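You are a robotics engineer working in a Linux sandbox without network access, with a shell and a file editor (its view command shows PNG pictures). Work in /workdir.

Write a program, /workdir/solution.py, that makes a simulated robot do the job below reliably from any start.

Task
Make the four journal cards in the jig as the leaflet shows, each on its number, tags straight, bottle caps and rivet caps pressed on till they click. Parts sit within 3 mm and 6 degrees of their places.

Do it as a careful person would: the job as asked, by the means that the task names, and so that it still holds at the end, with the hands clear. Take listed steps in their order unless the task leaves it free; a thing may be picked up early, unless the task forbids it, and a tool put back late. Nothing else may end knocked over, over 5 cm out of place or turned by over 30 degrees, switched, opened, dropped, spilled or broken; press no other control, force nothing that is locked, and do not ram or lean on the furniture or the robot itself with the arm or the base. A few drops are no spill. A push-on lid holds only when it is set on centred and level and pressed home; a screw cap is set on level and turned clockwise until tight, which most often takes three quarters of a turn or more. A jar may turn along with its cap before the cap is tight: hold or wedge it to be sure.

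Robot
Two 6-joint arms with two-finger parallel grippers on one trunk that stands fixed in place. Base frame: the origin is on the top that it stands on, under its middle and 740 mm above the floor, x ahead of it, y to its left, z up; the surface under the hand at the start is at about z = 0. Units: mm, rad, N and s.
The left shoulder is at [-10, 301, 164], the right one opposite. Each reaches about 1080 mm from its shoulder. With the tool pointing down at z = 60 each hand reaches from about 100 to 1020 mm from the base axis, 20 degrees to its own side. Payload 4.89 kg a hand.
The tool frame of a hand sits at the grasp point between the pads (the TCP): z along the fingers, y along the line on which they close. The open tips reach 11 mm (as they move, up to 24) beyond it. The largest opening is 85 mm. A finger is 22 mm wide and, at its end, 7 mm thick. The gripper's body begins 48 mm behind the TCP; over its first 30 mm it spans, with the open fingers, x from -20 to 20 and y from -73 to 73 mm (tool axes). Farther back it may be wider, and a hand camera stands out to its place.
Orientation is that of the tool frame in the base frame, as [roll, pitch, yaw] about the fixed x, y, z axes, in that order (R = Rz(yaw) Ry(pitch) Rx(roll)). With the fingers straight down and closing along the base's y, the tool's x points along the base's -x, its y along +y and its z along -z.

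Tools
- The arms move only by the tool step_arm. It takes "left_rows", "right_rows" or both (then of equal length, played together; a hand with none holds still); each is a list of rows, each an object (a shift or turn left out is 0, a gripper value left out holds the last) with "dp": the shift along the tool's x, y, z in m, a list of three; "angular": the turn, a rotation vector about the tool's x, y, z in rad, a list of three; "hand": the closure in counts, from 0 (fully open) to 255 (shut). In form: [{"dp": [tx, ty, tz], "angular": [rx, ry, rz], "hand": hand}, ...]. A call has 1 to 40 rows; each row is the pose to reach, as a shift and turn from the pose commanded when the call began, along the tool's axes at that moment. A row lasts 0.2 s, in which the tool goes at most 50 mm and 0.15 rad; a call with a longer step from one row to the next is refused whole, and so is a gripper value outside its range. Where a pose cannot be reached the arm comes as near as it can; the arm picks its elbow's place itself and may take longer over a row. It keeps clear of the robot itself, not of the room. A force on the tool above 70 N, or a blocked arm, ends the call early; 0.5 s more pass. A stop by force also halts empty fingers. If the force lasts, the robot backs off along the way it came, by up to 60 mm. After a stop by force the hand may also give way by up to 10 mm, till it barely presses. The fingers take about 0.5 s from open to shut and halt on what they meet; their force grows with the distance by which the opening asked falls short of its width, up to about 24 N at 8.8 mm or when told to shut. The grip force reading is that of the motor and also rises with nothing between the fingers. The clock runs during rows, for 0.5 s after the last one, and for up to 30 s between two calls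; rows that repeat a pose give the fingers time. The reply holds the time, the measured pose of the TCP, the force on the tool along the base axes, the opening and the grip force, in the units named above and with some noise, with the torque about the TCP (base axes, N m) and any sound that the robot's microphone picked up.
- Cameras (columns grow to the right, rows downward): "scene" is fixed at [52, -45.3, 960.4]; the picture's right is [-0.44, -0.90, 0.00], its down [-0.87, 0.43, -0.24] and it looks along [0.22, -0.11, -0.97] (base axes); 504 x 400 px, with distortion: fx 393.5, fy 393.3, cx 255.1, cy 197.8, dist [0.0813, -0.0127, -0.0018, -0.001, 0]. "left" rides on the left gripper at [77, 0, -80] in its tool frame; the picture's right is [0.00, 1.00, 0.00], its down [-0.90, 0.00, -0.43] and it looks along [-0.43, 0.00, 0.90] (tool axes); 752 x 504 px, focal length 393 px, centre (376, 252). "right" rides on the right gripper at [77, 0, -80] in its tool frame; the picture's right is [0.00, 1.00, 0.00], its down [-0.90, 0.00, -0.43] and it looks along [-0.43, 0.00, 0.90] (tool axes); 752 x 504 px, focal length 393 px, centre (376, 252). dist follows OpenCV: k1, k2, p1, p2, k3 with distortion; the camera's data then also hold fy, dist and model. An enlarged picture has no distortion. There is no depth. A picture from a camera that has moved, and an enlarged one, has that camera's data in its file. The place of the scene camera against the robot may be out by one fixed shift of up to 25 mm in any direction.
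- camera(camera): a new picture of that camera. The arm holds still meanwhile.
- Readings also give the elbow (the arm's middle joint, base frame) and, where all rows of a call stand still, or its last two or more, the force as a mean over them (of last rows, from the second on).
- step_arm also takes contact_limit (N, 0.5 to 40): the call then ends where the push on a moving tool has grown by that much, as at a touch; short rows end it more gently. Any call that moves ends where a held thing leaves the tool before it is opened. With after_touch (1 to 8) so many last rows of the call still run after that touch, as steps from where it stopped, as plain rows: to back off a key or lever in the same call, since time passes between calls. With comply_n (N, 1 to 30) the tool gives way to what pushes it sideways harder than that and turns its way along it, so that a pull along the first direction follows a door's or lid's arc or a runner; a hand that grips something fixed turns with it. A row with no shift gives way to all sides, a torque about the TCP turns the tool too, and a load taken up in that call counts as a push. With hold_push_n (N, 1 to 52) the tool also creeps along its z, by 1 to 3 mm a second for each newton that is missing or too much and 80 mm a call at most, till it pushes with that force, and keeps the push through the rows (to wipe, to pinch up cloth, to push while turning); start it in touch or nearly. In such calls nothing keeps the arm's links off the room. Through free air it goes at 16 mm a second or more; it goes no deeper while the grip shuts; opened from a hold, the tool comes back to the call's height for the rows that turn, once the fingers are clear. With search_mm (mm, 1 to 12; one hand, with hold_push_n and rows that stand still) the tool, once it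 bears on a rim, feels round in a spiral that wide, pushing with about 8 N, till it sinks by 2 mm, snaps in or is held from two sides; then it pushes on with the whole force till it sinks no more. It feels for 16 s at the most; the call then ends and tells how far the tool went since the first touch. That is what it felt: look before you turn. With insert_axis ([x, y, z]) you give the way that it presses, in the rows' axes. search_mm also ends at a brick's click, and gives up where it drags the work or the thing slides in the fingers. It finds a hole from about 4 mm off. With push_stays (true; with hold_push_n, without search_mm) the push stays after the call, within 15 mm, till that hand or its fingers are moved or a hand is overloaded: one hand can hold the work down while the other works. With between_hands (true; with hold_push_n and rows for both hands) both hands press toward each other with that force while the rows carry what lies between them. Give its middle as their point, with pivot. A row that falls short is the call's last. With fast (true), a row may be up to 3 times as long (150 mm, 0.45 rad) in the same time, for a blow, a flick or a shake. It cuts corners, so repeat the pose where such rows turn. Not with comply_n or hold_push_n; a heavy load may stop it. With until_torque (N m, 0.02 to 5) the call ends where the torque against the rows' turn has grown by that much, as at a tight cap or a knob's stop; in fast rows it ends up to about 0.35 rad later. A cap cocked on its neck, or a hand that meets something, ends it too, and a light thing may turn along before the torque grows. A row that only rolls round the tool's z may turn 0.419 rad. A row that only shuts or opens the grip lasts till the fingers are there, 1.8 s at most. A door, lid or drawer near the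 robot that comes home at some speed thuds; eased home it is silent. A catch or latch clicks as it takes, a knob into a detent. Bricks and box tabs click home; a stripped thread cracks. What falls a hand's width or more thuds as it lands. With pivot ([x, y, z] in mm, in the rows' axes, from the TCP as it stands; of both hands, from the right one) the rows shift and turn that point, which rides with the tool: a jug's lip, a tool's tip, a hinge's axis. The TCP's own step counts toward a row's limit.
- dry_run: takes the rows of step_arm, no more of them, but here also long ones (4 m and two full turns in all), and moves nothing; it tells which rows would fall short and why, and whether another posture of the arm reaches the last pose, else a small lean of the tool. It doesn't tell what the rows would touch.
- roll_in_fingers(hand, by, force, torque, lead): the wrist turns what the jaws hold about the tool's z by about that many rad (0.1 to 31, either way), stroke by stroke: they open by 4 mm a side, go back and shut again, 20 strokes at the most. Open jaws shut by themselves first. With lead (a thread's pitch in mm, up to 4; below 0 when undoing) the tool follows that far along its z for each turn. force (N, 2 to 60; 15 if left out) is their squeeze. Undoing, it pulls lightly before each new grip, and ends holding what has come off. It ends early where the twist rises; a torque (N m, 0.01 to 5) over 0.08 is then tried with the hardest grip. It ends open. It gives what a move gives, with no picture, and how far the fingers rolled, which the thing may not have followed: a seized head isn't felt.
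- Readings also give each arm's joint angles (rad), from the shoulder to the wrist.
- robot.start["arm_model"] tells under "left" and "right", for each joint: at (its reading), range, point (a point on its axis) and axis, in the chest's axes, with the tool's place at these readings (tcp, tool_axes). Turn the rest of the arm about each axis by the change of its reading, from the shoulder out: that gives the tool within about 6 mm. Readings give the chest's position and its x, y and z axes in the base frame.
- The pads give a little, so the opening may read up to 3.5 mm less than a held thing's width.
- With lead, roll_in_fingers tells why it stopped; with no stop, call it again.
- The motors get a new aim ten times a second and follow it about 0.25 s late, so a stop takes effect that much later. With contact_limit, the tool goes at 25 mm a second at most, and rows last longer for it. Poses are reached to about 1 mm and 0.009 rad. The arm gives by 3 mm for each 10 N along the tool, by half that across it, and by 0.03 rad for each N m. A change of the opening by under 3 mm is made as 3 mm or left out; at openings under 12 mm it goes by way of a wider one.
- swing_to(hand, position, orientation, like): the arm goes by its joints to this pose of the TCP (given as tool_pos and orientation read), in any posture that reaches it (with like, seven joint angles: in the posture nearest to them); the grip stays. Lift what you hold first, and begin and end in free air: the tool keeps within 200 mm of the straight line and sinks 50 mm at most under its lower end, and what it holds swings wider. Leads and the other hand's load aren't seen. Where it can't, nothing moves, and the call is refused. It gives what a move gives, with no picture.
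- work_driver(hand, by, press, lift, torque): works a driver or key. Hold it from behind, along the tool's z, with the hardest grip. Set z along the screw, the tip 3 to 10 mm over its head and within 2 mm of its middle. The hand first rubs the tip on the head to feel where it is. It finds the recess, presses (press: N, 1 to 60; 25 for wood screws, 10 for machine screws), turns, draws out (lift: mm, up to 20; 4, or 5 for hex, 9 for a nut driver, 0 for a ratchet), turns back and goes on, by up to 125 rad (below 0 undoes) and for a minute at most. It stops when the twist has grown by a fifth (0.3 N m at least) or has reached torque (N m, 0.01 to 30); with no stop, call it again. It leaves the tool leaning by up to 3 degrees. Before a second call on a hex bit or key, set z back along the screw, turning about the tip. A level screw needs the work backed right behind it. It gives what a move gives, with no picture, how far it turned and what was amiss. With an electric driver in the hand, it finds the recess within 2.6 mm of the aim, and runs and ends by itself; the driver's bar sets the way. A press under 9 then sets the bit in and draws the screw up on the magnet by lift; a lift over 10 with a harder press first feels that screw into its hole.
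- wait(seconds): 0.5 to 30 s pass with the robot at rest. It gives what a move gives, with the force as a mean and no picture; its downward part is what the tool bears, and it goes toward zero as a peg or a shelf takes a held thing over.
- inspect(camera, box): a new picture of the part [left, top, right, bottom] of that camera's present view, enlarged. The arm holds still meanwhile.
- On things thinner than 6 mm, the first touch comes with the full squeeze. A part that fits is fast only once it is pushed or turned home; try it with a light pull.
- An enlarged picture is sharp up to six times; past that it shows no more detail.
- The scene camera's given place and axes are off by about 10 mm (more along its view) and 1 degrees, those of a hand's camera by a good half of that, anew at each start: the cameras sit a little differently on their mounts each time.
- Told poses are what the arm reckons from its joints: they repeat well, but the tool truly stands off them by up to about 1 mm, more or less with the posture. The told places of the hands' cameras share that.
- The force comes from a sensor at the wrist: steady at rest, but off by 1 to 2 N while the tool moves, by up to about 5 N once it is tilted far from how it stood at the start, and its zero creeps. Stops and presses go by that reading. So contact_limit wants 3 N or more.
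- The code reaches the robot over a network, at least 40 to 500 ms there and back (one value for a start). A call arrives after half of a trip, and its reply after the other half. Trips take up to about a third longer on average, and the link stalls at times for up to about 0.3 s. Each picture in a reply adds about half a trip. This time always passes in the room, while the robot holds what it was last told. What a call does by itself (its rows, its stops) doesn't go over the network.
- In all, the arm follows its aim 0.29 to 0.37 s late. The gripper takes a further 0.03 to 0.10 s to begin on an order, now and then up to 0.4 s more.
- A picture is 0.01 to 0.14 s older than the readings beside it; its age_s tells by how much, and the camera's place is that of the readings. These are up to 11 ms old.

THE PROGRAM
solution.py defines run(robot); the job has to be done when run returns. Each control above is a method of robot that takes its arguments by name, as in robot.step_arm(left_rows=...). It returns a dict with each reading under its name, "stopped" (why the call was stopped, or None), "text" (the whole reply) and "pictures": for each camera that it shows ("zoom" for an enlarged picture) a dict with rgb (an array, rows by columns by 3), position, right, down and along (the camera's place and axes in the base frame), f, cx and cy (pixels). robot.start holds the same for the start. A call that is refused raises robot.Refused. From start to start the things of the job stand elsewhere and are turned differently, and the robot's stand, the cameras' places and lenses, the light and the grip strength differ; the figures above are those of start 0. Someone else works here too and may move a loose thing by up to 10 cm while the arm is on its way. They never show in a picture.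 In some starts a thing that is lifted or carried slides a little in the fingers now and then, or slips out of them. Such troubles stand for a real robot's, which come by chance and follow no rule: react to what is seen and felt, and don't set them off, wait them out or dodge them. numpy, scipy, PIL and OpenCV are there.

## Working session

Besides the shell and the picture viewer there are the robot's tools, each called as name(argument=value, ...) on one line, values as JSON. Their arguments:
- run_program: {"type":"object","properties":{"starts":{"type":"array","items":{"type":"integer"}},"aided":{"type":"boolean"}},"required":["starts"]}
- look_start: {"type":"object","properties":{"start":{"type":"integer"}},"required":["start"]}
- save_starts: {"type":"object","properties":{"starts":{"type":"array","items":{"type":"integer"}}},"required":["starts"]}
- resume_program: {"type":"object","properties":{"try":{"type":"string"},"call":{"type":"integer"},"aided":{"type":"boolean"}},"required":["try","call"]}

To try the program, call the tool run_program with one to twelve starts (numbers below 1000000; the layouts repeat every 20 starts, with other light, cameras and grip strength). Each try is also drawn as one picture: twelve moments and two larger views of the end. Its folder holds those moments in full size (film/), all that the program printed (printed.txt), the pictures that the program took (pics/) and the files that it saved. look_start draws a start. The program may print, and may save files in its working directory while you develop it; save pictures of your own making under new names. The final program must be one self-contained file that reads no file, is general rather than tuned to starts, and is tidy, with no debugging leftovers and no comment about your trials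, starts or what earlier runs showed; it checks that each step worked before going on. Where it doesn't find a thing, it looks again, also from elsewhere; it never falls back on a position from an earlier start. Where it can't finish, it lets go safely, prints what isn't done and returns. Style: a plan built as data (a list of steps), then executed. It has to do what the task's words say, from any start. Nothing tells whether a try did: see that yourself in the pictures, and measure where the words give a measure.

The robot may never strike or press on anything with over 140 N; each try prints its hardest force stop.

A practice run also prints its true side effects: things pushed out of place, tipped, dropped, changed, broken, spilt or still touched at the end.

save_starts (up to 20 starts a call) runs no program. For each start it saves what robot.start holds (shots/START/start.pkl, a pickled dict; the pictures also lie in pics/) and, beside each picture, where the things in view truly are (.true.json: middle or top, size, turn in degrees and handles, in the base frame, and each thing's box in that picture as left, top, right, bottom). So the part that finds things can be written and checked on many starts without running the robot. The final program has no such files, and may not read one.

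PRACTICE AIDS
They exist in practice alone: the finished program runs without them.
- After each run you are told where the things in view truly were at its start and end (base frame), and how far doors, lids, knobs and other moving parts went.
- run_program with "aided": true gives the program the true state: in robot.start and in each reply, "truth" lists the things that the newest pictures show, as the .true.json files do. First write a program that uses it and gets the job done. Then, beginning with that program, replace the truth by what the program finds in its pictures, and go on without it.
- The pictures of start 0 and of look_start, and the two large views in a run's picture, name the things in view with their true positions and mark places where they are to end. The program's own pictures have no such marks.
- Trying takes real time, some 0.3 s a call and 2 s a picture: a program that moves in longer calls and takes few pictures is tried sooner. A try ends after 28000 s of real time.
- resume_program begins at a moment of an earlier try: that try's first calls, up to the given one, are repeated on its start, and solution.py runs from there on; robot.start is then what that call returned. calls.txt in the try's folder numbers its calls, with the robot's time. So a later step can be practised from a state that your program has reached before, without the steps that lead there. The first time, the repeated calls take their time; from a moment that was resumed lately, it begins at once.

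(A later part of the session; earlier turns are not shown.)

```bash
cd /workdir && ls && wc -l src/*.py && cat build.sh && cat src/a_head.py src/b_kit.py
```

```text
build.sh
dev
pics
runs
shots
solution.py
src
src_v33
start0
tmp
xb.sh
   106 src/a_head.py
   137 src/b_kit.py
   112 src/c_kin.py
    52 src/d_room.py
   349 src/e_shot.py
   254 src/f_hand.py
   118 src/g_hold.py
   322 src/h_cell.py
   230 src/hh_plan.py
   338 src/i_work.py
  2018 total
#!/bin/bash
cd /workdir; if [ "$1" = final ]; then cat src/*.py > solution.py; else cat src/*.py dev/dbg.py > solution.py; [ -n "$1" ] && echo "INJECT = $1" >> solution.py; fi; python -c "import solution" && wc -l solution.py
"""Assemble four journal cards in their jig with a two-armed robot.

Lengths are in mm, angles in rad, forces in N; places are in the base frame.
"""
import itertools
from contextlib import suppress
from dataclasses import dataclass, field, replace

import cv2
import numpy as np
from scipy import ndimage, optimize
from scipy.sparse.csgraph import dijkstra
from scipy.spatial.distance import cdist
from scipy.spatial.transform import Rotation

UP = np.array([0.0, 0.0, 1.0])
DEG = np.pi / 180


class Trouble(Exception):
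    """A step did not go as planned."""


class Dropped(Trouble):
    """A carried part has left the fingers."""


class Missing(Trouble):
    """A part is nowhere to be seen."""


# ---------------------------------------------------------------- geometry

def rot(vector):
    return Rotation.from_rotvec(vector).as_matrix()


def rotvec(matrix):
    return Rotation.from_matrix(matrix).as_rotvec()


def turn(yaw):
    c, s = np.cos(yaw), np.sin(yaw)
    return np.array([[c, -s, 0.0], [s, c, 0.0], [0.0, 0.0, 1.0]])


def wrap(angle, period=2 * np.pi):
    return (angle + period / 2) % period - period / 2


def at_height(point, z):
    return np.array([point[0], point[1], z], float)


def spun(angle):
    return Pose.flat(0, 0, 0, angle)


def pointing(yaw, lean=0.0):
    """Tool axes for fingers down, the camera behind the heading yaw, leaning ahead."""
    return turn(yaw) @ rot([0, -lean, 0]) @ np.diag([-1.0, 1.0, -1.0])


@dataclass
class Pose:
    p: np.ndarray
    R: np.ndarray = field(default_factory=lambda: np.eye(3))

    @staticmethod
    def flat(x, y, z, yaw=0.0):
        return Pose(np.array([x, y, z], float), turn(yaw))

    @property
    def yaw(self):
        return np.arctan2(self.R[1, 0], self.R[0, 0])

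    @property
    def tilt(self):
        return np.arccos(np.clip(self.R[2, 2], -1, 1))

    def __matmul__(self, other):
        if isinstance(other, Pose):
            return Pose(self.p + self.R @ other.p, self.R @ other.R)
        return np.asarray(other, float) @ self.R.T + self.p

    def inverse(self):
        return Pose(-self.R.T @ self.p, self.R.T)

    def shifted(self, by):
        return Pose(self.p + by, self.R)

    def toward(self, other, share):
        return Pose(self.p + share * (other.p - self.p),
                    self.R @ rot(share * rotvec(self.R.T @ other.R)))

    def spun_toward(self, other, period):
        """This pose spun about its own z, by whole periods or freely if there is none, to be like another."""
        twist = other.R.T @ self.R
        spin = np.arctan2(twist[0, 1] - twist[1, 0], twist[0, 0] + twist[1, 1])
        return self @ spun(spin - wrap(spin, period) if period else spin)

    def apart(self, other):
        """Distance and angle to another pose."""
        return np.linalg.norm(other.p - self.p), np.linalg.norm(rotvec(self.R.T @ other.R))




# ---------------------------------------------------------------- the kit

def ring(radius, z, x=0.0, count=48):
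    """Edge points (place, direction) anticlockwise round a level circle."""
    angles = np.arange(count) * 2 * np.pi / count
    c, s = np.cos(angles), np.sin(angles)
    return np.stack([x + radius * c, radius * s, z + 0 * c, -s, c, 0 * c], axis=1)


def loop(corners, z, step):
    """Edge points along a level polygon whose corners run anticlockwise."""
    points = []
    corners = np.array(corners, float)
    for one, two in zip(corners, np.roll(corners, -1, axis=0)):
        length = np.linalg.norm(two - one)
        count = max(1, round(length / step))
        along = (two - one) / length
        points += [[*(one + (k + 0.5) / count * (two - one)), z, *along, 0] for k in range(count)]
    return np.array(points)


def petals(z):
    """Edge points round a daisy's twelve petals."""
    t = np.linspace(-80, 80, 11) * DEG
    place = np.stack([14.2 + 4.8 * np.cos(t), 3.33 * np.sin(t), z + 0 * t], axis=1)
    along = np.stack([-4.8 * np.sin(t), 3.33 * np.cos(t), 0 * t], axis=1)
    along /= np.linalg.norm(along, axis=1, keepdims=True)
    return np.vstack([np.hstack([place @ turn(a).T, along @ turn(a).T]) for a in np.arange(12) * 30 * DEG])


@dataclass(eq=False)
class Kind:
    """The shape of a sort of thing; its frame sits in the middle of its foot."""
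    name: str
    size: tuple
    marks: np.ndarray       # edges on its top
    rims: np.ndarray        # stacked outlines, of which the outermost one shows
    period: float           # the turn after which its edges look the same; 0 if round
    round: bool = False
    tilts: tuple = (0.0,)   # at which it can rest on a level surface
    back: 'Kind' = None     # how it looks upside down, if it can also rest that way

    @property
    def faces(self):
        return [self, self.back] if self.back else [self]

    @property
    def restings(self):
        return self.tilts + (np.pi,) * bool(self.back)

    @property
    def radius(self):
        return self.size[0] / 2 if self.round else np.hypot(*self.size[:2]) / 2

    @property
    def height(self):
        return self.size[2]

    def stance(self, tilt):
        """Its pose when it is tilted by this angle and rests with its middle over the origin."""
        axes = rot([0, tilt, 0])
        return Pose(-np.array([axes[0, 2] * self.height / 2, 0, (self.rims[..., :3] @ axes[2]).min()]), axes)


def slab(name, size, step=2.0, corners=None, marks=(), period=np.pi):
    x, y, z = size[0] / 2, size[1] / 2, size[2]
    corners = corners or [(x, y), (-x, y), (-x, -y), (x, -y)]
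    top = loop(corners, z, step)
    return Kind(name, size, np.vstack([top, *marks]), np.array([top, loop(corners, 0, step)]), period)


def lathed(name, size, profile, marks, tilts=(0.0,)):
    rims = np.array([ring(r, z) for r, z in profile])
    return Kind(name, size, marks, rims, 0, True, tilts)


TAG_HOLE = -12.0
PLATE = slab('jig', (236, 180, 12), 4)
POCKET = slab('pocket', (70, 40, 8))
REST = slab('card rest', (208, 270, 9), 4)
BOARD = slab('daisy board', (164, 272, 9), 4)
CARD = slab('card', (88, 56, 3))
TAG = slab('tag', (38, 18, 3), 1, [(19, 9), (-15, 9), (-19, 5), (-19, -5), (-15, -9), (19, -9)],
           [ring(5, 3, TAG_HOLE, 24), ring(3, 3, TAG_HOLE, 16)], 2 * np.pi)
DAISY = Kind('daisy', (38, 38, 3), np.vstack([petals(3), ring(3, 3, count=16)]),
             np.array([petals(3), petals(0)]), 30 * DEG, True)
CAP_PROFILE = [(14.6, 0), (14.5, 2.5), (13.6, 5.8), (12.7, 7.3), (10.5, 7.9)]
CAP = lathed('bottle cap', (29, 29, 8), CAP_PROFILE, ring(7.1, 8.4))
CAP.back = lathed(CAP.name, CAP.size, [(r, 8 - z) for r, z in CAP_PROFILE], np.vstack([ring(14.4, 8), ring(3.5, 8, count=20)]))
TAG.back = replace(TAG)
RIVET = lathed('rivet cap', (13, 13, 10), [(6.5, 0), (6.5, 7), (5.5, 9), (3, 10)],
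               np.empty((0, 6)), (0.0, np.pi / 2, np.pi / 2 + np.arctan(0.5), np.pi))

POCKET_PLACES = [(-55, 46), (55, 46), (-55, -46), (55, -46)]
POCKETS = Kind('pockets', (180, 132, 8), np.vstack([POCKET.marks + [x, y, 0, 0, 0, 0] for x, y in POCKET_PLACES]),
               np.hstack([POCKET.rims + [x, y, 0, 0, 0, 0] for x, y in POCKET_PLACES]), np.pi)
DAISY_POST, TAG_POST = (-20.0, 0.0), (11.0, -15.0)
POST_SIZE = (5, 5, 8)
GUIDE_HEIGHT = 13.0
LEAFLET_WIDTH, LEAFLET_LENGTH, LEAFLET_SLOPE = 420.0, 297.0, 57 * DEG

POCKET_DIGIT, CARD_DIGIT = ((0, 0), (7.25, 11.35)), ((27, 11.7), (5.45, 8.7))
DIGITS = {
    3: '+#####+. #+..###. #....##+ ....+##+ ....###. ..####.. '
       '...+###. .....### .....### #....### #...+##+ ######+.',
    5: '+######. +######. +#...... ++...... +#...... +######. '
       '.....### .....### .....### #....### #...+##+ ######+.',
    8: '.+####+. +##..##+ ###..### ###..### +##..##+ .+####+. '
       '+##..##. ###..### ##+..+## ##+..### ###..### .#####+.',
    9: '.+####.. +##..##. ###..### ###..### ###..### ###..### '
       '.####### .....### .....### ++...##+ ++..+##. +####+..'}
DAISY_COLOURS = {'white': (1.0, 1.0, 1.0), 'yellow': (1.0, 0.85, 0.15),
                 'orange': (1.0, 0.47, 0.12), 'pink': (1.0, 0.48, 0.65)}


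@dataclass(eq=False)
class Thing:
    kind: Kind
    pose: Pose
    label: object = None    # a card's or pocket's number, a daisy's colour
    rough: bool = False     # whether its height and tilt are mere guesses
    put_off: int = 0        # how often it could not be got at

    def __str__(self):
        return self.kind.name if self.label is None else f'{self.kind.name} {self.label}'

    @property
    def top(self):
        return self.pose @ [0, 0, self.kind.height]

    @property
    def middle(self):
        return self.pose @ [0, 0, self.kind.height / 2]
```

```bash
cd /workdir && cat src/g_hold.py src/hh_plan.py
```

```text
# ---------------------------------------------------------------- ways to hold a part

@dataclass
class Handling:
    """How a kind of part is held and fitted; heights count from its foot."""
    width: float            # between the pads
    plays: tuple            # by how much more they open to come down over it, the best first
    squeeze: float          # by how much less they are told to open when they hold it
    headings: tuple         # of the hand against the part, in degrees
    pitch: int              # the step, in degrees, by which the part may be spun
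    span: float             # half the length along which the pads have to bear
    bearing: tuple          # the heights at which they can bear
    depths: tuple           # to which the fingertips may go, the best first
    lying: float            # the foot's height where the part is laid out
    stand: list             # what it lies on there: rails or a peg, each as x, length and width
    lead: float             # how far above its seat it first meets the posts or guides
    engaged: float          # how far above its seat it is safe to let go
    loose: float = 0.0      # how far above its seat it rests till it is pressed on
    places: tuple = (0,)    # where along its x it may be held, the best first
    room: float = 0.0       # for the fingertips below its seat
    tipped: tuple = ()      # the tilts at which it is set down on its way back to upright
    detour: float = 12.0    # the cost of laying it down on the way
    awkward: float = 30.0   # the cost of a grasp from which on dragging it clear is considered

    @property
    def spins(self):
        return [spun(angle * DEG) for angle in range(0, 360, self.pitch)]


HANDLING = {
    CARD: Handling(56, (12, 6), 4.5, (0, 180), 360, 5, (2.5,), (-3.5, 0, -6, 1), 17, [(-28, 8, 38), (28, 8, 38)],
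                   5, 3.5, places=(0, -15, 15, -31, 31), room=7),
    DAISY: Handling(36.9, (10, 5), 4.5, (15,), 30, 4.9, (2.5,), (-2.6, -4, 0, -6, 1), 17, [(0, 16, 16)], 8, 5.5),
    CAP: Handling(29, (10, 5), 4.5, (0,), 30, 0, (2.2,), (-1.8, -4, 0, 1), 15, [(0, 18, 18)],
                  5, 3.8, 1.3, tipped=(66 * DEG,)),
    TAG: Handling(18, (10, 5), 4.5, (0, 180), 360, 3, (0.5, 2.5), (-2.6, -4, 0, -6, 1), 17, [(0, 26, 8)],
                  8, 5.5, places=(-6, 3, 13, -12), tipped=(74 * DEG,)),
    RIVET: Handling(13, (8,), 8, (0,), 10, 0, (0, 2, 4, 6.5), (0,), 4, [],
                    5, 3.8, 1.9, tipped=(np.pi / 2, 22 * DEG), detour=5, awkward=14)}
LEANS = np.array([0, 6, 12, 18, 24, 30, 37, 45, 53, 60]) * DEG
TILT_COST = 20.0        # of leaving a part tilted by one radian
LIFT, HOVER = 9.0, 82.0


@dataclass(eq=False)
class Hold:
    tool: Pose              # in the part's frame
    before: float           # the part's tilt where it is picked up
    after: float            # and where it is set down
    grounded: bool          # whether the fingertips go down to the surface that it lies on
    cost: float
    width: float = 0.0      # of the part between the pads
    opening: float = 0.0    # of the fingers as they come down
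    spin: float = 0.0       # of the tool round the part's axis, from the plane in which the part tips


def hovering(tool):
    """The pose, straight back from this one, in which the fingers clear all the parts."""
    return tool.shifted(tool.R[:, 2] * min(0, tool.p[2] - HOVER) / -tool.R[2, 2])


def tips_below(tool, width, level):
    """How far the fingertips reach below a level."""
    return level - (tool @ [[side * PAD_WIDTH / 2, 0, tip_reach(width)] for side in (-1, 1)])[:, 2].min()


def purchase(way, tool, span):
    """How far from their edges the pads bear on a part."""
    points = tool.inverse() @ [[(x, 0, z) for x in (-span, span)] for z in way.bearing]
    inside = np.minimum(tip_reach(way.width) - points[..., 2], (PAD_WIDTH / 2 - np.abs(points[..., 0])) / 1.5)
    return inside.min(axis=1).max()


def shifts_of(kind, before, after, lean, depth):
    """The holds that differ only in where along the pads' ends the part sits."""
    way, holds = HANDLING[kind], []
    for shift in np.arange(-14.0, 15):
        axes = pointing(0, -lean if before else lean)
        tool = Pose([shift, 0, 0] - tip_reach(way.width) * axes[:, 2], axes)
        tool = kind.stance(before).inverse() @ tool.shifted(tips_below(tool, way.width, depth) * UP)
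        grip, down = purchase(way, tool, way.span * (after == before)), kind.stance(after) @ tool
        drop = max(0, tips_below(down, way.width, 0)) if after != before else 0
        steepest = max(lean, np.pi - down.tilt)
        if grip > 0.4 and drop < 5 and steepest < LEANS[-1] + 0.01:
            cost = steepest / DEG / 6 + 1.5 * max(0, 3.5 - grip) ** 2 - 0.05 * grip + 0.02 * abs(shift) + 0.3 * drop ** 2
            holds.append(Hold(tool, before, after, depth >= 0, cost + TILT_COST * after))
    return holds


def variants(kind, hold):
    """A hold from all sides, at all places along the part, and with the fingers more or less open."""
    way, tipping = HANDLING[kind], hold.after != hold.before
    grips = [(way.width, place, heading * DEG, 3 * (place != way.places[0]) + abs(place - way.places[0]) / 15)
             for place in way.places for heading in way.headings]
    if kind is TAG and not tipping:
        grips += [(TAG.size[0], 0, heading * DEG, 5) for heading in (90, 270)]
    for (width, place, heading, cost), mirror, play in itertools.product(grips, (0, np.pi), way.plays):
        pads = Pose.flat(0, 0, tip_reach(way.width) - tip_reach(width), mirror)
        yield replace(hold, tool=Pose.flat(place, 0, 0, heading) @ hold.tool @ pads, spin=heading * tipping,
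                      width=width, opening=width + play, cost=hold.cost + cost + 2 * (play < way.plays[0]))


def holds_of(kind):
    """The ways to hold a part, the best first; those that tip it toward upright come before those that do not."""
    way, holds = HANDLING[kind], []
    for before, lean, (rank, depth) in itertools.product(kind.restings, LEANS, enumerate(way.depths)):
        for after in {min(before, tilt) for tilt in (before, *way.tipped)}:
            shifts = shifts_of(kind, before, after, lean, depth)
            if shifts:
                best = min(range(len(shifts)), key=lambda k: shifts[k].cost)
                for hold in shifts[best::-2] if kind is RIVET and not before else [shifts[best]]:
                    holds += variants(kind, replace(hold, cost=hold.cost + 1.2 * rank))
    return sorted(holds, key=lambda hold: hold.cost)


HOLDS = {kind: holds_of(kind) for kind in HANDLING}


# ---------------------------------------------------------------- choosing hand and hold

@dataclass
class Place:
    """Somewhere to set a part down."""
    pose: Pose
    cost: float = 0.0
    room: float = 0.0       # for the fingertips below it
    loose: float = 0.0      # how far above it the part comes to rest
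    drop: float = 7.0       # from how high the part may be let go
    onward: dict = field(default_factory=dict)      # the costs of tipping it further from there, by its tilt


@dataclass
class Grasp:
    cost: float
    hand: Hand = None
    hold: Hold = None
    goal: Pose = None       # the part's pose in the frame of its seat; None if it is laid down on the way
    haul: np.ndarray = None     # if it is not lifted: the way along which the shut fingertips drag it


class Planner:
    """Finds the ways in which the arms can get at the parts."""

    def __init__(self, cell):
        self.cell = cell
        self.tried = []
        self.blocked = []
        self.hauls = []

    @staticmethod
    def fingering(hold, tools, obstacles):
        """The cost of closing the fingers on a part in each of these poses; infinite where they do not fit."""
        balls = np.vstack([hand_balls(gap)[1] for gap in (hold.opening, hold.width)])
        distances = obstacles.distance(np.vstack([tool @ balls[:, :3] for tool in tools]))
        room = (distances.reshape(len(tools), -1) - balls[:, 3]).min(axis=1)
        if hold.grounded:
            return np.where(room > -1, 6 * (room > 2.5), np.inf)
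        return np.where(room > 0.5, 3 * np.maximum(0, 1.8 - room), np.inf)

    def strain(self, hand, tools, gaps, without):
        """The cost of working in each of these poses; infinite where the arm does not fit."""
        obstacles = self.cell.obstacles(hand, self.cell.near(tools[0].p, 260, without))
        room = np.full((2, len(tools)), np.inf)
        for gap, lift, share in [(gap, 2, 0) for gap in gaps] + [(gaps[0], LIFT, share) for share in (0, 0.35, 0.9)]:
            open_yet = np.flatnonzero((room[0] > 1) & (room[1] > -4))
            if len(open_yet):
                poses = [tools[k].shifted(lift * UP + share * (hovering(tools[k]).p - tools[k].p)) for k in open_yet]
                room[:, open_yet] = np.minimum(room[:, open_yet], hand.clearance(poses, gap, obstacles))
        fingers, rest = room
        cost = 3 * np.maximum(0, 2 - fingers) + np.maximum(0, 24 - rest) / 8 + 2 * np.maximum(0, -rest)
        return np.where((fingers > 1) & (rest > -4), cost + (hand is not self.cell.active) / 2, np.inf)

    def onward(self, part, place, tilt):
        """For each spin, the cost of getting at a part that lies tilted at a place, so as to tip it toward upright."""
        if tilt not in place.onward:
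            holds = [hold for hold in HOLDS[part.kind] if hold.before == tilt > hold.after and hold.grounded != bool(place.room)]
            poses = [place.pose @ spin @ part.kind.stance(tilt) for spin in HANDLING[part.kind].spins]
            costs = np.min([self.strain(hand, [pose @ hold.tool for pose in poses], (hold.opening,), part)
                            for hold in holds[:4] for hand in self.cell.hands if hand.aligned], axis=0)
            place.onward[tilt] = np.minimum(costs.min() if tilt == np.pi else costs, 15)
        return place.onward[tilt]

    def setting(self, hand, part, hold, place):
        """The tool poses that set a held part down at a place, one for each spin, and their costs."""
        down = part.kind.stance(hold.after) @ spun(-hold.spin) @ hold.tool
        lift = max(place.loose, tips_below(down, hold.width, -place.room))
        tools = [place.pose @ spin @ down.shifted(lift * UP) for spin in HANDLING[part.kind].spins]
        if lift > place.drop or place.room and 0 < hold.after < np.pi:
            return tools, np.full(len(tools), np.inf)
        costs = place.cost + self.strain(hand, tools, (hold.width + RELEASE,), part)
        return tools, costs + (self.onward(part, place, hold.after) if hold.after >= np.pi / 2 else 0)

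    def best(self, part, places, limit, direct):
        """The cheapest grasp, under a limit, that gets a part to one of these places."""
        way, best = HANDLING[part.kind], Grasp(limit)
        spins, weight = way.spins, 2 if direct else 1
        resting = min(part.kind.restings, key=lambda tilt: abs(tilt - part.pose.tilt))
        obstacles = Obstacles(self.cell.near(part.pose.p, 110, part))
        for hold in HOLDS[part.kind]:
            if weight * hold.cost + min(place.cost for place in places) >= best.cost:
                break
            if hold.before != resting or direct and resting:
                continue
            picks = [part.pose @ spin @ hold.tool for spin in spins]
            closing = weight * hold.cost + self.fingering(hold, picks, obstacles)
            if closing.min() >= best.cost:
                continue
            closing += [1.5 * sum(np.dot(tool.apart(other), [1, 30]) < 12 for other in self.tried) for tool in picks]
            for hand in (hand for hand in self.cell.hands if hand.aligned):
                picking = closing + self.strain(hand, picks, (hold.opening, hold.width), part)
                for place in places:
                    if picking.min() + place.cost >= best.cost:
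                        break
                    puts, putting = self.setting(hand, part, hold, place)
                    first, last = (np.nan_to_num([hand.arm.joints(tool)[5] for tool in tools]) for tools in (picks, puts))
                    costs = ((picking + 0.1 * np.abs(first - hand.angles[5]))[:, None] + putting
                             + 0.1 * np.abs(first[:, None] - last) - 0.5 * np.eye(len(spins)))
                    i, j = np.unravel_index(costs.argmin(), costs.shape)
                    if costs[i, j] < best.cost:
                        best = Grasp(costs[i, j], hand, replace(hold, tool=spins[i] @ hold.tool, spin=hold.spin + spins[i].yaw),
                                     spins[j] @ spins[i].inverse() if direct else None)
        return best

    def direct(self, part, seat, limit):
        way = HANDLING[part.kind]
        return self.best(part, [Place(seat, 0, way.room, way.loose, way.engaged - 1.2)], limit, True)

    def spots(self, part, seat):
        """Free places from which a part could go on to its seat, the best first."""
        cell, kind = self.cell, part.kind
        spots = [Place(pose @ spun(angle), room=7) for other, pose in cell.stands if other is kind
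                 for angle in ((0,) if kind.round else (0, np.pi))]
        grid = [Pose.flat(x, seat.p[1] + y, 0, -np.pi / 2) for x in range(150, 490, 20) for y in range(-240, 300, 30)]
        others = Obstacles([*cell.tall, *cell.solids(part)[1:]], (np.array([hand.arm.base for hand in cell.hands]), 170))
        room = others.distance(np.array([pose.p + 4 * UP for pose in grid])) - kind.radius
        for pose in sorted(itertools.compress(grid, room > 22), key=lambda pose: np.linalg.norm(pose.p - seat.p)):
            if all(np.linalg.norm(pose.p - spot.pose.p) > 90 for spot in spots if not spot.room):
                spots.append(Place(pose))
        taken = [(thing.pose.p, thing.kind.radius) for thing in cell.loose if thing is not part]
        taken += [(point, 0) for point in self.blocked]
        spots = [spot for spot in spots
                 if all(np.hypot(*(spot.pose.p - point)[:2]) > min(radius, 25) + min(kind.radius, 25) + 5 for point, radius in taken)]
        for spot in spots:
            spot.cost = self.direct(Thing(kind, spot.pose), seat, 6 if kind is RIVET else 30).cost
        return sorted(spots, key=lambda spot: spot.cost)

    def outlets(self, part):
        """The ways along which a part can slide to where it lies flat and is easy to get at, with their costs."""
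        cell, rim = self.cell, part.pose @ part.kind.rims[[0, -1], ::2, :3].reshape(-1, 3)
        foot = at_height(part.middle, rim[:, 2].min())
        solids, bases = cell.near(foot, 200, part), (np.array([hand.arm.base for hand in cell.hands]), 170)
        below = [solid for solid in solids if solid.pose.p[2] + solid.size[2] < foot[2] + 2] or [TABLE]
        floor, others = Obstacles(below), Obstacles([*cell.tall, *(s for s in solids if s not in below)], bases)
        headings = np.arange(8) * np.pi / 4 if part.kind.round else part.pose.yaw + np.array([0, np.pi])
        axes = [pointing(heading, lean * DEG) for heading in headings for lean in (0, 12, 24)]
        needed, outlets = np.minimum(2, others.distance(rim) - 0.7), []
        for direction in (turn(angle * DEG)[:, 0] for angle in range(0, 360, 15)):
            repeats = sum(np.linalg.norm(start - foot) < 15 and way @ direction > 0.7 * np.linalg.norm(way)
                          for start, way in self.hauls)
            for length in (20, 40, 60, 80, 100, 120):
                if any((others.distance(rim + (length - back) * direction) < needed).any() for back in range(0, 20, 4)):
                    break
                way = length * direction
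                shadow = (rim + way) * [1, 1, 0] + foot[2] * UP
                overhang = floor.distance(shadow) > 2
                free = others.distance(shadow + UP).min()
                askew = overhang.any() != overhang.all() or free < 3
                tips = foot + way + 3 * UP
                tools = [Pose(tips - tip_reach(0) * R[:, 2] + PAD_WIDTH / 2 * abs(R[2, 0]) * UP, R) for R in axes]
                gaps = HANDLING[part.kind].width + 8,
                cost = min(self.strain(hand, tools, gaps, part).min() for hand in cell.hands if hand.aligned)
                cost = min(cost, 12) + length / 40 + max(0, 20 - free) / 3
                outlets.append((cost + 6 * askew + 4 * overhang.any() + 6 * repeats, way))
        return sorted(outlets, key=lambda outlet: outlet[0])[:12]

    def touches(self, hand, part):
        """Steep poses with room round them in which the lowest edge of a hand's shut fingertips is on top of a part."""
        highest = (part.pose @ part.kind.rims[..., :3])[..., 2].max()
        top = at_height(part.middle, min(highest, part.middle[2] + part.kind.height / 2 / abs(np.cos(part.pose.tilt))))
        tips = np.array(list(itertools.product((-11, 11), (-PAD_THICKNESS, PAD_THICKNESS), [tip_reach(0)])))
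        obstacles = self.cell.obstacles(hand, self.cell.near(top, 260, part) + solids_of(part)[1:])
        dice = np.random.default_rng(len(self.tried))
        angles = dice.uniform([-np.pi, 0, -np.pi], [np.pi, LEANS[-1], np.pi], (1200, 3))
        for spread in (0.2, 0.1, 0.05, 0.0):
            tools = []
            angles[:, 1] = np.clip(angles[:, 1], 0, LEANS[-1])
            for heading, lean, roll in angles:
                axes = pointing(heading, lean) @ turn(roll)
                weights = np.exp(-tips @ axes[2] / 1.5)
                tools.append(Pose(top - axes @ np.average(tips, axis=0, weights=weights), axes))
            fingers, rest = hand.clearance([tool.shifted(2 * UP) for tool in tools], 0, obstacles)
            order = np.argsort(5 * angles[:, 1] - np.minimum(np.minimum(8 * fingers, rest), 25))[:30]
            angles = np.repeat(angles[order], 10, axis=0) + dice.normal(0, spread, (300, 3))
        return [tools[k] for k in order]

    def haul(self, part):
        """The grasp in which the shut fingertips press on a part in a nook and drag it out."""
        best, outlets = Grasp(np.inf), self.outlets(part)
        for hand in (hand for hand in self.cell.hands if hand.aligned and outlets):
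            touches = self.touches(hand, part)
            for cost, way in outlets:
                tools = [tool.shifted(-1.5 * way / np.linalg.norm(way)) for tool in touches]
                costs = cost + np.max([self.strain(hand, [tool.shifted(share * way) for tool in tools], (0,), part)
                                       for share in (0, 0.3, 0.6, 1)], axis=0)
                if costs.min() < best.cost:
                    hold = Hold(part.pose.inverse() @ tools[costs.argmin()], part.pose.tilt, part.pose.tilt, False, 0)
                    best = Grasp(costs.min(), hand, hold, haul=way)
        return best

    def choose(self, part, seat):
        """The grasp that takes a part to its seat or, if that is awkward, to a spot on the way."""
        way = HANDLING[part.kind]
        grasp = self.direct(part, seat, way.detour + 6)
        if grasp.hand is None:
            spots = self.spots(part, seat)
            relay = self.best(part, spots, np.inf, False) if spots else Grasp(np.inf)
            awkwardness = relay.cost - TILT_COST * part.pose.tilt
            if awkwardness > way.awkward:
                haul = self.haul(part)
                relay = haul if haul.cost + way.awkward / 2 < awkwardness else relay
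            grasp = self.direct(part, seat, relay.cost + way.detour) if relay.haul is None else relay
            grasp = grasp if grasp.hand else relay
        if grasp.hand is None:
            part.rough, part.put_off = True, part.put_off + 1
            raise Trouble(f'neither hand can get at the {part}')
        return grasp

    def landing(self, hand, seat):
        """The tool pose in which the held part is best laid down."""
        options = [option for spot in self.spots(hand.load, seat)
                   for option in zip(*self.setting(hand, hand.load, hand.hold, spot)) if np.isfinite(option[1])]
        if not options:
            raise Trouble(f'there is no free spot for the {hand.load}')
        return min(options, key=lambda option: option[1] + 0.3 * hand.effort(option[0]))[0]

    def presser(self, part, seat):
        """The hand and the pose in which its shut fingertips rest on a cap that is home."""
        options = []
        for hand, lean in itertools.product(self.cell.hands, (0, 6, -6, 12, -12)):
            axes = [pointing(heading * DEG, lean * DEG) for heading in range(0, 360, 15)]
            tools = [Pose(seat @ [0, 0, part.kind.height] - tip_reach(0) * R[:, 2], R) for R in axes]
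            options += [(cost + abs(lean) + 0.3 * hand.effort(tool), hand, tool)
                        for cost, tool in zip(self.strain(hand, tools, (0,), part), tools) if np.isfinite(cost)]
        if not options:
            raise Trouble(f'neither hand can press the {part}')
        return min(options, key=lambda option: option[0])[1:]
```

```bash
cd /workdir && cat src/i_work.py
```

```text
# ---------------------------------------------------------------- the steps

RELEASE = 7.0
NUDGES = [(0, 0), (0, 0), (0.8, 0), (-0.8, 0), (0, 0.8), (0, -0.8)]
PRESS_FORCES = (20, 28, 36)
DRAG_PUSH = 4.5
ROUNDS = 20


@dataclass
class Step:
    """Put a part on the card with this number, or a card into its pocket."""
    kind: Kind
    number: int
    place: Pose             # in the frame of the card or pocket
    after: Kind = None      # what has to be on that card already
    label: object = None
    review: bool = False    # whether it has been done before, and is only made good if need be

    def __str__(self):
        return f'card {self.number}' if self.kind is CARD else f'{self.kind.name} on card {self.number}'

    @property
    def key(self):
        return self.kind, self.number


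def card_step(number, review=False):
    return Step(CARD, number, Pose.flat(0, 0, POCKET.height), label=number, review=review)


class Fitter:
    """Carries out steps in a surveyed cell."""

    def __init__(self, cell):
        self.cell, self.planner = cell, Planner(cell)
        self.last_seen = {}

    def base(self, step):
        return self.cell.pockets[step.number] if step.kind is CARD else self.cell.placed[CARD, step.number]

    def seat(self, step):
        return self.base(step).pose @ step.place

    def perform(self, step):
        """Do a step, trying again after mishaps; gives None or the reason why it is not done."""
        placed, review, reason = self.cell.placed, step.review, 'it could not be brought into a good hold'
        finish = {CAP: self.press, RIVET: self.press, TAG: self.straighten}.get(step.kind, lambda step: None)
        for _ in range(ROUNDS):
            for kind in (CARD, step.after) if step.after else ():
                if (kind, step.number) not in placed:
                    return f'the {kind.name} under it is missing'
            try:
                if step.key not in placed:
                    self.advance(step)
                elif review:
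                    self.confirm(step)
                if step.key in placed:
                    return finish(step)
            except Missing as trouble:
                return str(trouble)
            except Trouble as trouble:
                reason = str(trouble)
                at_card = step.after and np.hypot(*(self.cell.active.pose.p - self.seat(step).p)[:2]) < 50
                self.free_hand(step)
                if at_card:
                    self.perform(card_step(step.number, review=True))
        return reason

    def advance(self, step):
        """Bring a part for a step to its seat or, failing that, to where it can be taken better."""
        part = self.find(step)
        grasp = self.approach(step, part)
        if self.seated(step, part):
            self.cell.loose.remove(part)
            self.cell.placed[step.key] = part
        elif grasp.haul is not None:
            self.drag(part, grasp)
        else:
            self.take(part, grasp)
            if grasp.goal is None:
                self.lay_down(grasp.hand, step)
            else:
                self.put(grasp.hand, step, grasp.goal)

    def free_hand(self, step):
        """After a mishap: lay a held part down, note where a dropped one fell, and lift the fingers."""
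        hand = self.cell.active
        for _ in range(3):
            with suppress(Trouble):
                if hand.load:
                    hand.check_grip()
                    self.lay_down(hand, step)
        if hand.load:
            part = self.let_go(hand)
            self.last_seen[part.kind, part.label] = part.pose.p
        with suppress(Trouble):
            hand.rise()

    # ---- taking

    def find(self, step):
        """The nearest part for a step; one that has gone astray is looked for first."""
        seat, sort = self.seat(step).p, (step.kind, step.label)
        matches = [part for part in self.cell.loose if (part.kind, part.label) == sort]
        if not matches or sort in self.last_seen:
            stray = self.cell.search(*sort, self.last_seen.pop(sort, seat), everywhere=not matches)
            matches = [stray] if stray else matches
        if not matches:
            raise Missing(f'the {step.kind.name} cannot be found')
        return min(matches, key=lambda part: (part.put_off, np.linalg.norm(part.pose.p - seat)))

    def lose(self, part):
        self.cell.loose = [other for other in self.cell.loose if other is not part]
        self.last_seen[part.kind, part.label] = part.pose.p
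        raise Trouble(f'the {part} is not where it was')

    def approach(self, step, part):
        """Hover over a part, ready to take it, and see exactly how it lies; gives the grasp."""
        cell = self.cell
        if part.rough and not cell.examine(part):
            self.lose(part)
        for _ in range(3):
            if self.seated(step, part):
                return None
            before, grasp = part.pose, self.planner.choose(part, self.seat(step))
            self.planner.tried.append(part.pose @ grasp.hold.tool)
            shots = cell.view_twice(grasp.hand, part, self.planner.tried[-1], grasp.hold.opening)
            if not cell.locate(part, shots) or part.label != step.label:
                self.lose(part)
            if np.dot(part.pose.apart(before), [1, 30]) < 4:
                return grasp
            self.planner.tried.pop()
        raise Trouble(f'the {part} looks different each time')

    def pinch(self, hand, part, hold):
        """Come down over a part with open fingers and close them on it."""
        way, tool = HANDLING[part.kind], part.pose @ hold.tool
        above = tool.shifted(3 * UP)
        hand.settle(above.shifted(-(part.kind.height + 3) * tool.R[:, 2]))
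        if hand.feel([above, tool.shifted(-4 * UP) if hold.grounded else tool], 4):
            if hand.pose.p[2] - tool.p[2] > 2.2:
                raise Trouble(f'the fingers met something on their way to the {part}')
            hand.play([hand.aim.shifted((tip_reach(hold.width) - tip_reach(hold.opening) - 0.4) * UP)] * 2)
        hand.grip(hold.width - way.squeeze)
        if not -3 < hand.gap - hold.width < 2:
            hand.grip(hold.opening)
            raise Trouble(f'the fingers did not close squarely on the {part}')

    def take(self, part, grasp):
        hand = grasp.hand
        self.pinch(hand, part, grasp.hold)
        self.cell.loose.remove(part)
        hand.load, hand.hold = part, replace(grasp.hold, tool=part.pose.inverse() @ hand.pose)
        hand.rise()

    def drag(self, part, grasp):
        """Press lightly on a part with the shut fingertips and slide it along."""
        hand, tool = grasp.hand, part.pose @ grasp.hold.tool
        part.rough, slope = True, PAD_WIDTH / 2 * np.sin(part.pose.tilt)
        self.planner.hauls.append((part.middle, grasp.haul))
        hand.settle(tool.shifted((4 + slope) * UP))
        idle = hand.force[2]
        if not hand.feel([tool.shifted(-(5 + slope) * UP)], 4) or abs(hand.pose.p[2] - tool.p[2]) > 2.5 + slope:
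            raise Trouble(f'the fingertips did not come down on the {part}')
        start, count = hand.pose.p, round(np.linalg.norm(grasp.haul) / 6)
        for _ in range(count):
            pressed = hand.aim.shifted(np.clip((hand.force[2] - idle - DRAG_PUSH) / STIFFNESS, -2.5, 2.5) * UP)
            ahead = pressed.shifted(grasp.haul / count)
            if hand.play([pressed, pressed, *line(pressed, ahead, 4), ahead, ahead], contact_limit=12):
                break
        part.pose = part.pose.shifted(at_height(hand.pose.p - start, 0))
        hand.rise()

    # ---- putting

    def gauge(self, hand, shot):
        """Measure how the part sits in the fingers; gives how far over its seat the fingertips will stop it."""
        part, way, expected = hand.load, HANDLING[hand.load.kind], hand.carried
        trials = []
        for rank, slack in enumerate((LEVEL,) if part.kind is RIVET else (LEVEL, TILTED, LOOSE)):
            part.pose = expected
            trials.append((fit(part, [shot], slack, 5 if slack is LOOSE else 2.5) - 0.09 * rank, part.pose))
        share, part.pose = max(trials, key=lambda trial: trial[0])
        if share > 0.35:
            hand.hold.tool = part.pose.inverse() @ hand.pose
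        slid = np.linalg.norm((hand.pose.R.T @ (part.pose.p - expected.p))[::2])
        stop = tips_below(hand.pose, hand.hold.width, part.pose.p[2]) - way.room
        if share < 0.35 or part.pose.tilt > 10 * DEG or stop > way.lead - 0.7 or part.kind is RIVET and slid > 2:
            raise Trouble(f'the {part} sits askew in the fingers')
        return stop

    def lower(self, hand, tool, lead, end):
        """Come straight down to a height over a pose, or till something is felt; gives the height reached."""
        hand.settle(tool.shifted((lead + 3) * UP))
        hand.feel([tool.shifted(end * UP)], 4.5, 0.8)
        return hand.pose.p[2] - tool.p[2]

    def let_go(self, hand):
        part, hand.load = hand.load, None
        part.pose = hand.carried
        hand.grip(hand.hold.width + RELEASE)
        return part

    def lay_down(self, hand, step):
        """Set the held part down on a free spot, to be taken afresh."""
        tool = self.planner.landing(hand, self.seat(step))
        self.cell.travel(hand, hovering(tool))
        if self.lower(hand, tool, 12, -6) > 10:
            self.planner.blocked.append(tool.p)
            raise Trouble(f'there is no room to lay the {hand.load} down')
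        part = self.let_go(hand)
        part.rough, part.put_off = True, -1
        self.cell.loose.append(part)
        hand.rise()

    def put(self, hand, step, goal):
        """Set the held part on its seat; a cap is let go just above where it would begin to click."""
        cell, way, base = self.cell, HANDLING[step.kind], self.base(step)
        shots = cell.view_twice(hand, base, self.seat(step) @ goal @ hand.hold.tool)
        if cell.pin_down(base, shots) < 0.25:
            raise Trouble(f'the {base} cannot be made out')
        shot = shots[-1]
        for offset in NUDGES:
            engaged = max(way.engaged, self.gauge(hand, shot) + 0.5)
            held = hand.carried
            hold = hand.hold.tool if step.kind is CARD else Pose.flat(*held.p, held.yaw).inverse() @ hand.pose
            tool = (self.seat(step) @ goal @ hold).shifted([*offset, 0])
            hand.heard = ''
            if self.lower(hand, tool, way.lead, way.loose + 0.6 if way.loose else -1.5) < engaged:
                break
            hand.rise()
            shot = hand.shoot(frame(hand.load, hand.carried))
        else:
            raise Trouble(f'the {hand.load} does not go down into its place')
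        part = cell.placed[step.key] = self.let_go(hand)
        part.pose = (self.seat(step) @ goal).shifted(way.loose * UP)
        if not self.glance(hand, step):
            self.confirm(step)

    # ---- checking and finishing

    def seated(self, step, part, within=4.0):
        """Whether a part sits on its seat; a tag on its post may still have to be turned straight."""
        off = self.seat(step).inverse() @ part.pose
        pin, rim = np.array([TAG_HOLE * (part.kind is TAG), 0, 0]), part.kind.rims[..., :3]
        raised = (off @ rim - rim)[..., 2] - HANDLING[part.kind].loose / 2
        return (np.hypot(*(off @ pin - pin)[:2]) < within and np.abs(raised).max() < 2.6
                and abs(off.yaw) < {CARD: 4, TAG: 30}.get(part.kind, 360) * DEG and off.tilt < 8 * DEG)

    def glance(self, hand, step):
        """Lift the fingers off a part; tells whether it plainly sits on its seat."""
        part = self.cell.placed[step.key]
        hand.rise()
        return fit(part, [hand.shoot(frame(part))], LEVEL, 2, self.cell.cover(part)) > 0.55 and self.seated(step, part, 1.8)

    def confirm(self, step):
        """Look at a placed part from two sides; if it is off its seat, it counts as loose again."""
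        cell, part = self.cell, self.cell.placed[step.key]
        found = cell.examine(part)
        if found and self.seated(step, part):
            return
        del cell.placed[step.key]
        if not found:
            self.lose(part)
        cell.loose.append(part)
        part.put_off = -1
        raise Trouble(f'the {part} did not settle in its place')

    def straighten(self, step):
        """Turn a tag about its post till it lies straight; gives None once it does."""
        cell, part = self.cell, self.cell.placed[step.key]
        post = Pose.flat(TAG_HOLE, 0, 0)
        for tolerance in (3, 3.5, 4, 5):
            skew = wrap(self.seat(step).yaw - part.pose.yaw)
            if abs(skew) < tolerance * DEG:
                return None
            grasp = self.planner.best(part, [Place(self.seat(step))], np.inf, True)
            if grasp.hand is None:
                break
            hand = grasp.hand
            cell.travel(hand, hovering(part.pose @ grasp.hold.tool), grasp.hold.opening)
            self.pinch(hand, part, grasp.hold)
            swing = part.pose @ post @ spun(skew) @ (part.pose @ post).inverse()
            hand.play(line(hand.aim, swing @ hand.aim, 1) + [swing @ hand.aim] * 2)
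            hand.grip(grasp.hold.width + RELEASE)
            part.pose = swing @ part.pose
            if not self.glance(hand, step):
                self.confirm(step)
        return 'it is not straight'

    def press(self, step):
        """Press a cap home with the shut fingertips; gives None once it has clicked."""
        cell, part = self.cell, self.cell.placed[step.key]
        clicked = 'snap' in cell.active.heard
        hand, tool = self.planner.presser(part, self.seat(step))
        for force in PRESS_FORCES:
            hand.heard = ''
            cell.travel(hand, hovering(tool), 0)
            hand.settle(tool.shifted(5 * UP), 0.8)
            hand.feel([tool.shifted(-(3 + force / 2) * UP)], force)
            hand.rise()
            if clicked or 'snap' in hand.heard:
                part.pose, hand.heard = Pose(self.seat(step).p, part.pose.R), ''
                return None
        self.confirm(step)
        return 'it did not click'


NUMBERS = (8, 5, 3, 9)
COLOURS = ('yellow', 'white', 'orange', 'pink')
TAG_PLACE = Pose.flat(TAG_POST[0] - TAG_HOLE, TAG_POST[1], 3)
PLAN = [
    *(card_step(n) for n in NUMBERS),
    *(Step(DAISY, n, Pose.flat(*DAISY_POST, 3), CARD, colour) for n, colour in zip(NUMBERS, COLOURS)),
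    *(Step(CAP, n, Pose.flat(*DAISY_POST, 6), DAISY) for n in NUMBERS),
    *(Step(TAG, n, TAG_PLACE, CARD) for n in NUMBERS),
    *(Step(RIVET, n, Pose.flat(*TAG_POST, 6), TAG) for n in NUMBERS),
    *(step for n in NUMBERS for step in (card_step(n, review=True), Step(TAG, n, TAG_PLACE, CARD, review=True)))]


def run(robot):
    cell = Cell(robot)
    try:
        cell.survey()
        fitter = Fitter(cell)
        faults = {str(step): fitter.perform(step) for step in PLAN}
    except Trouble as trouble:
        faults = {'all four cards': str(trouble)}
    with suppress(Trouble):
        cell.park(cell.active)
    for step, fault in faults.items():
        if fault:
            print(f'Not done: {step} ({fault}).')
    if not any(faults.values()):
        print('All four cards are made.')
```

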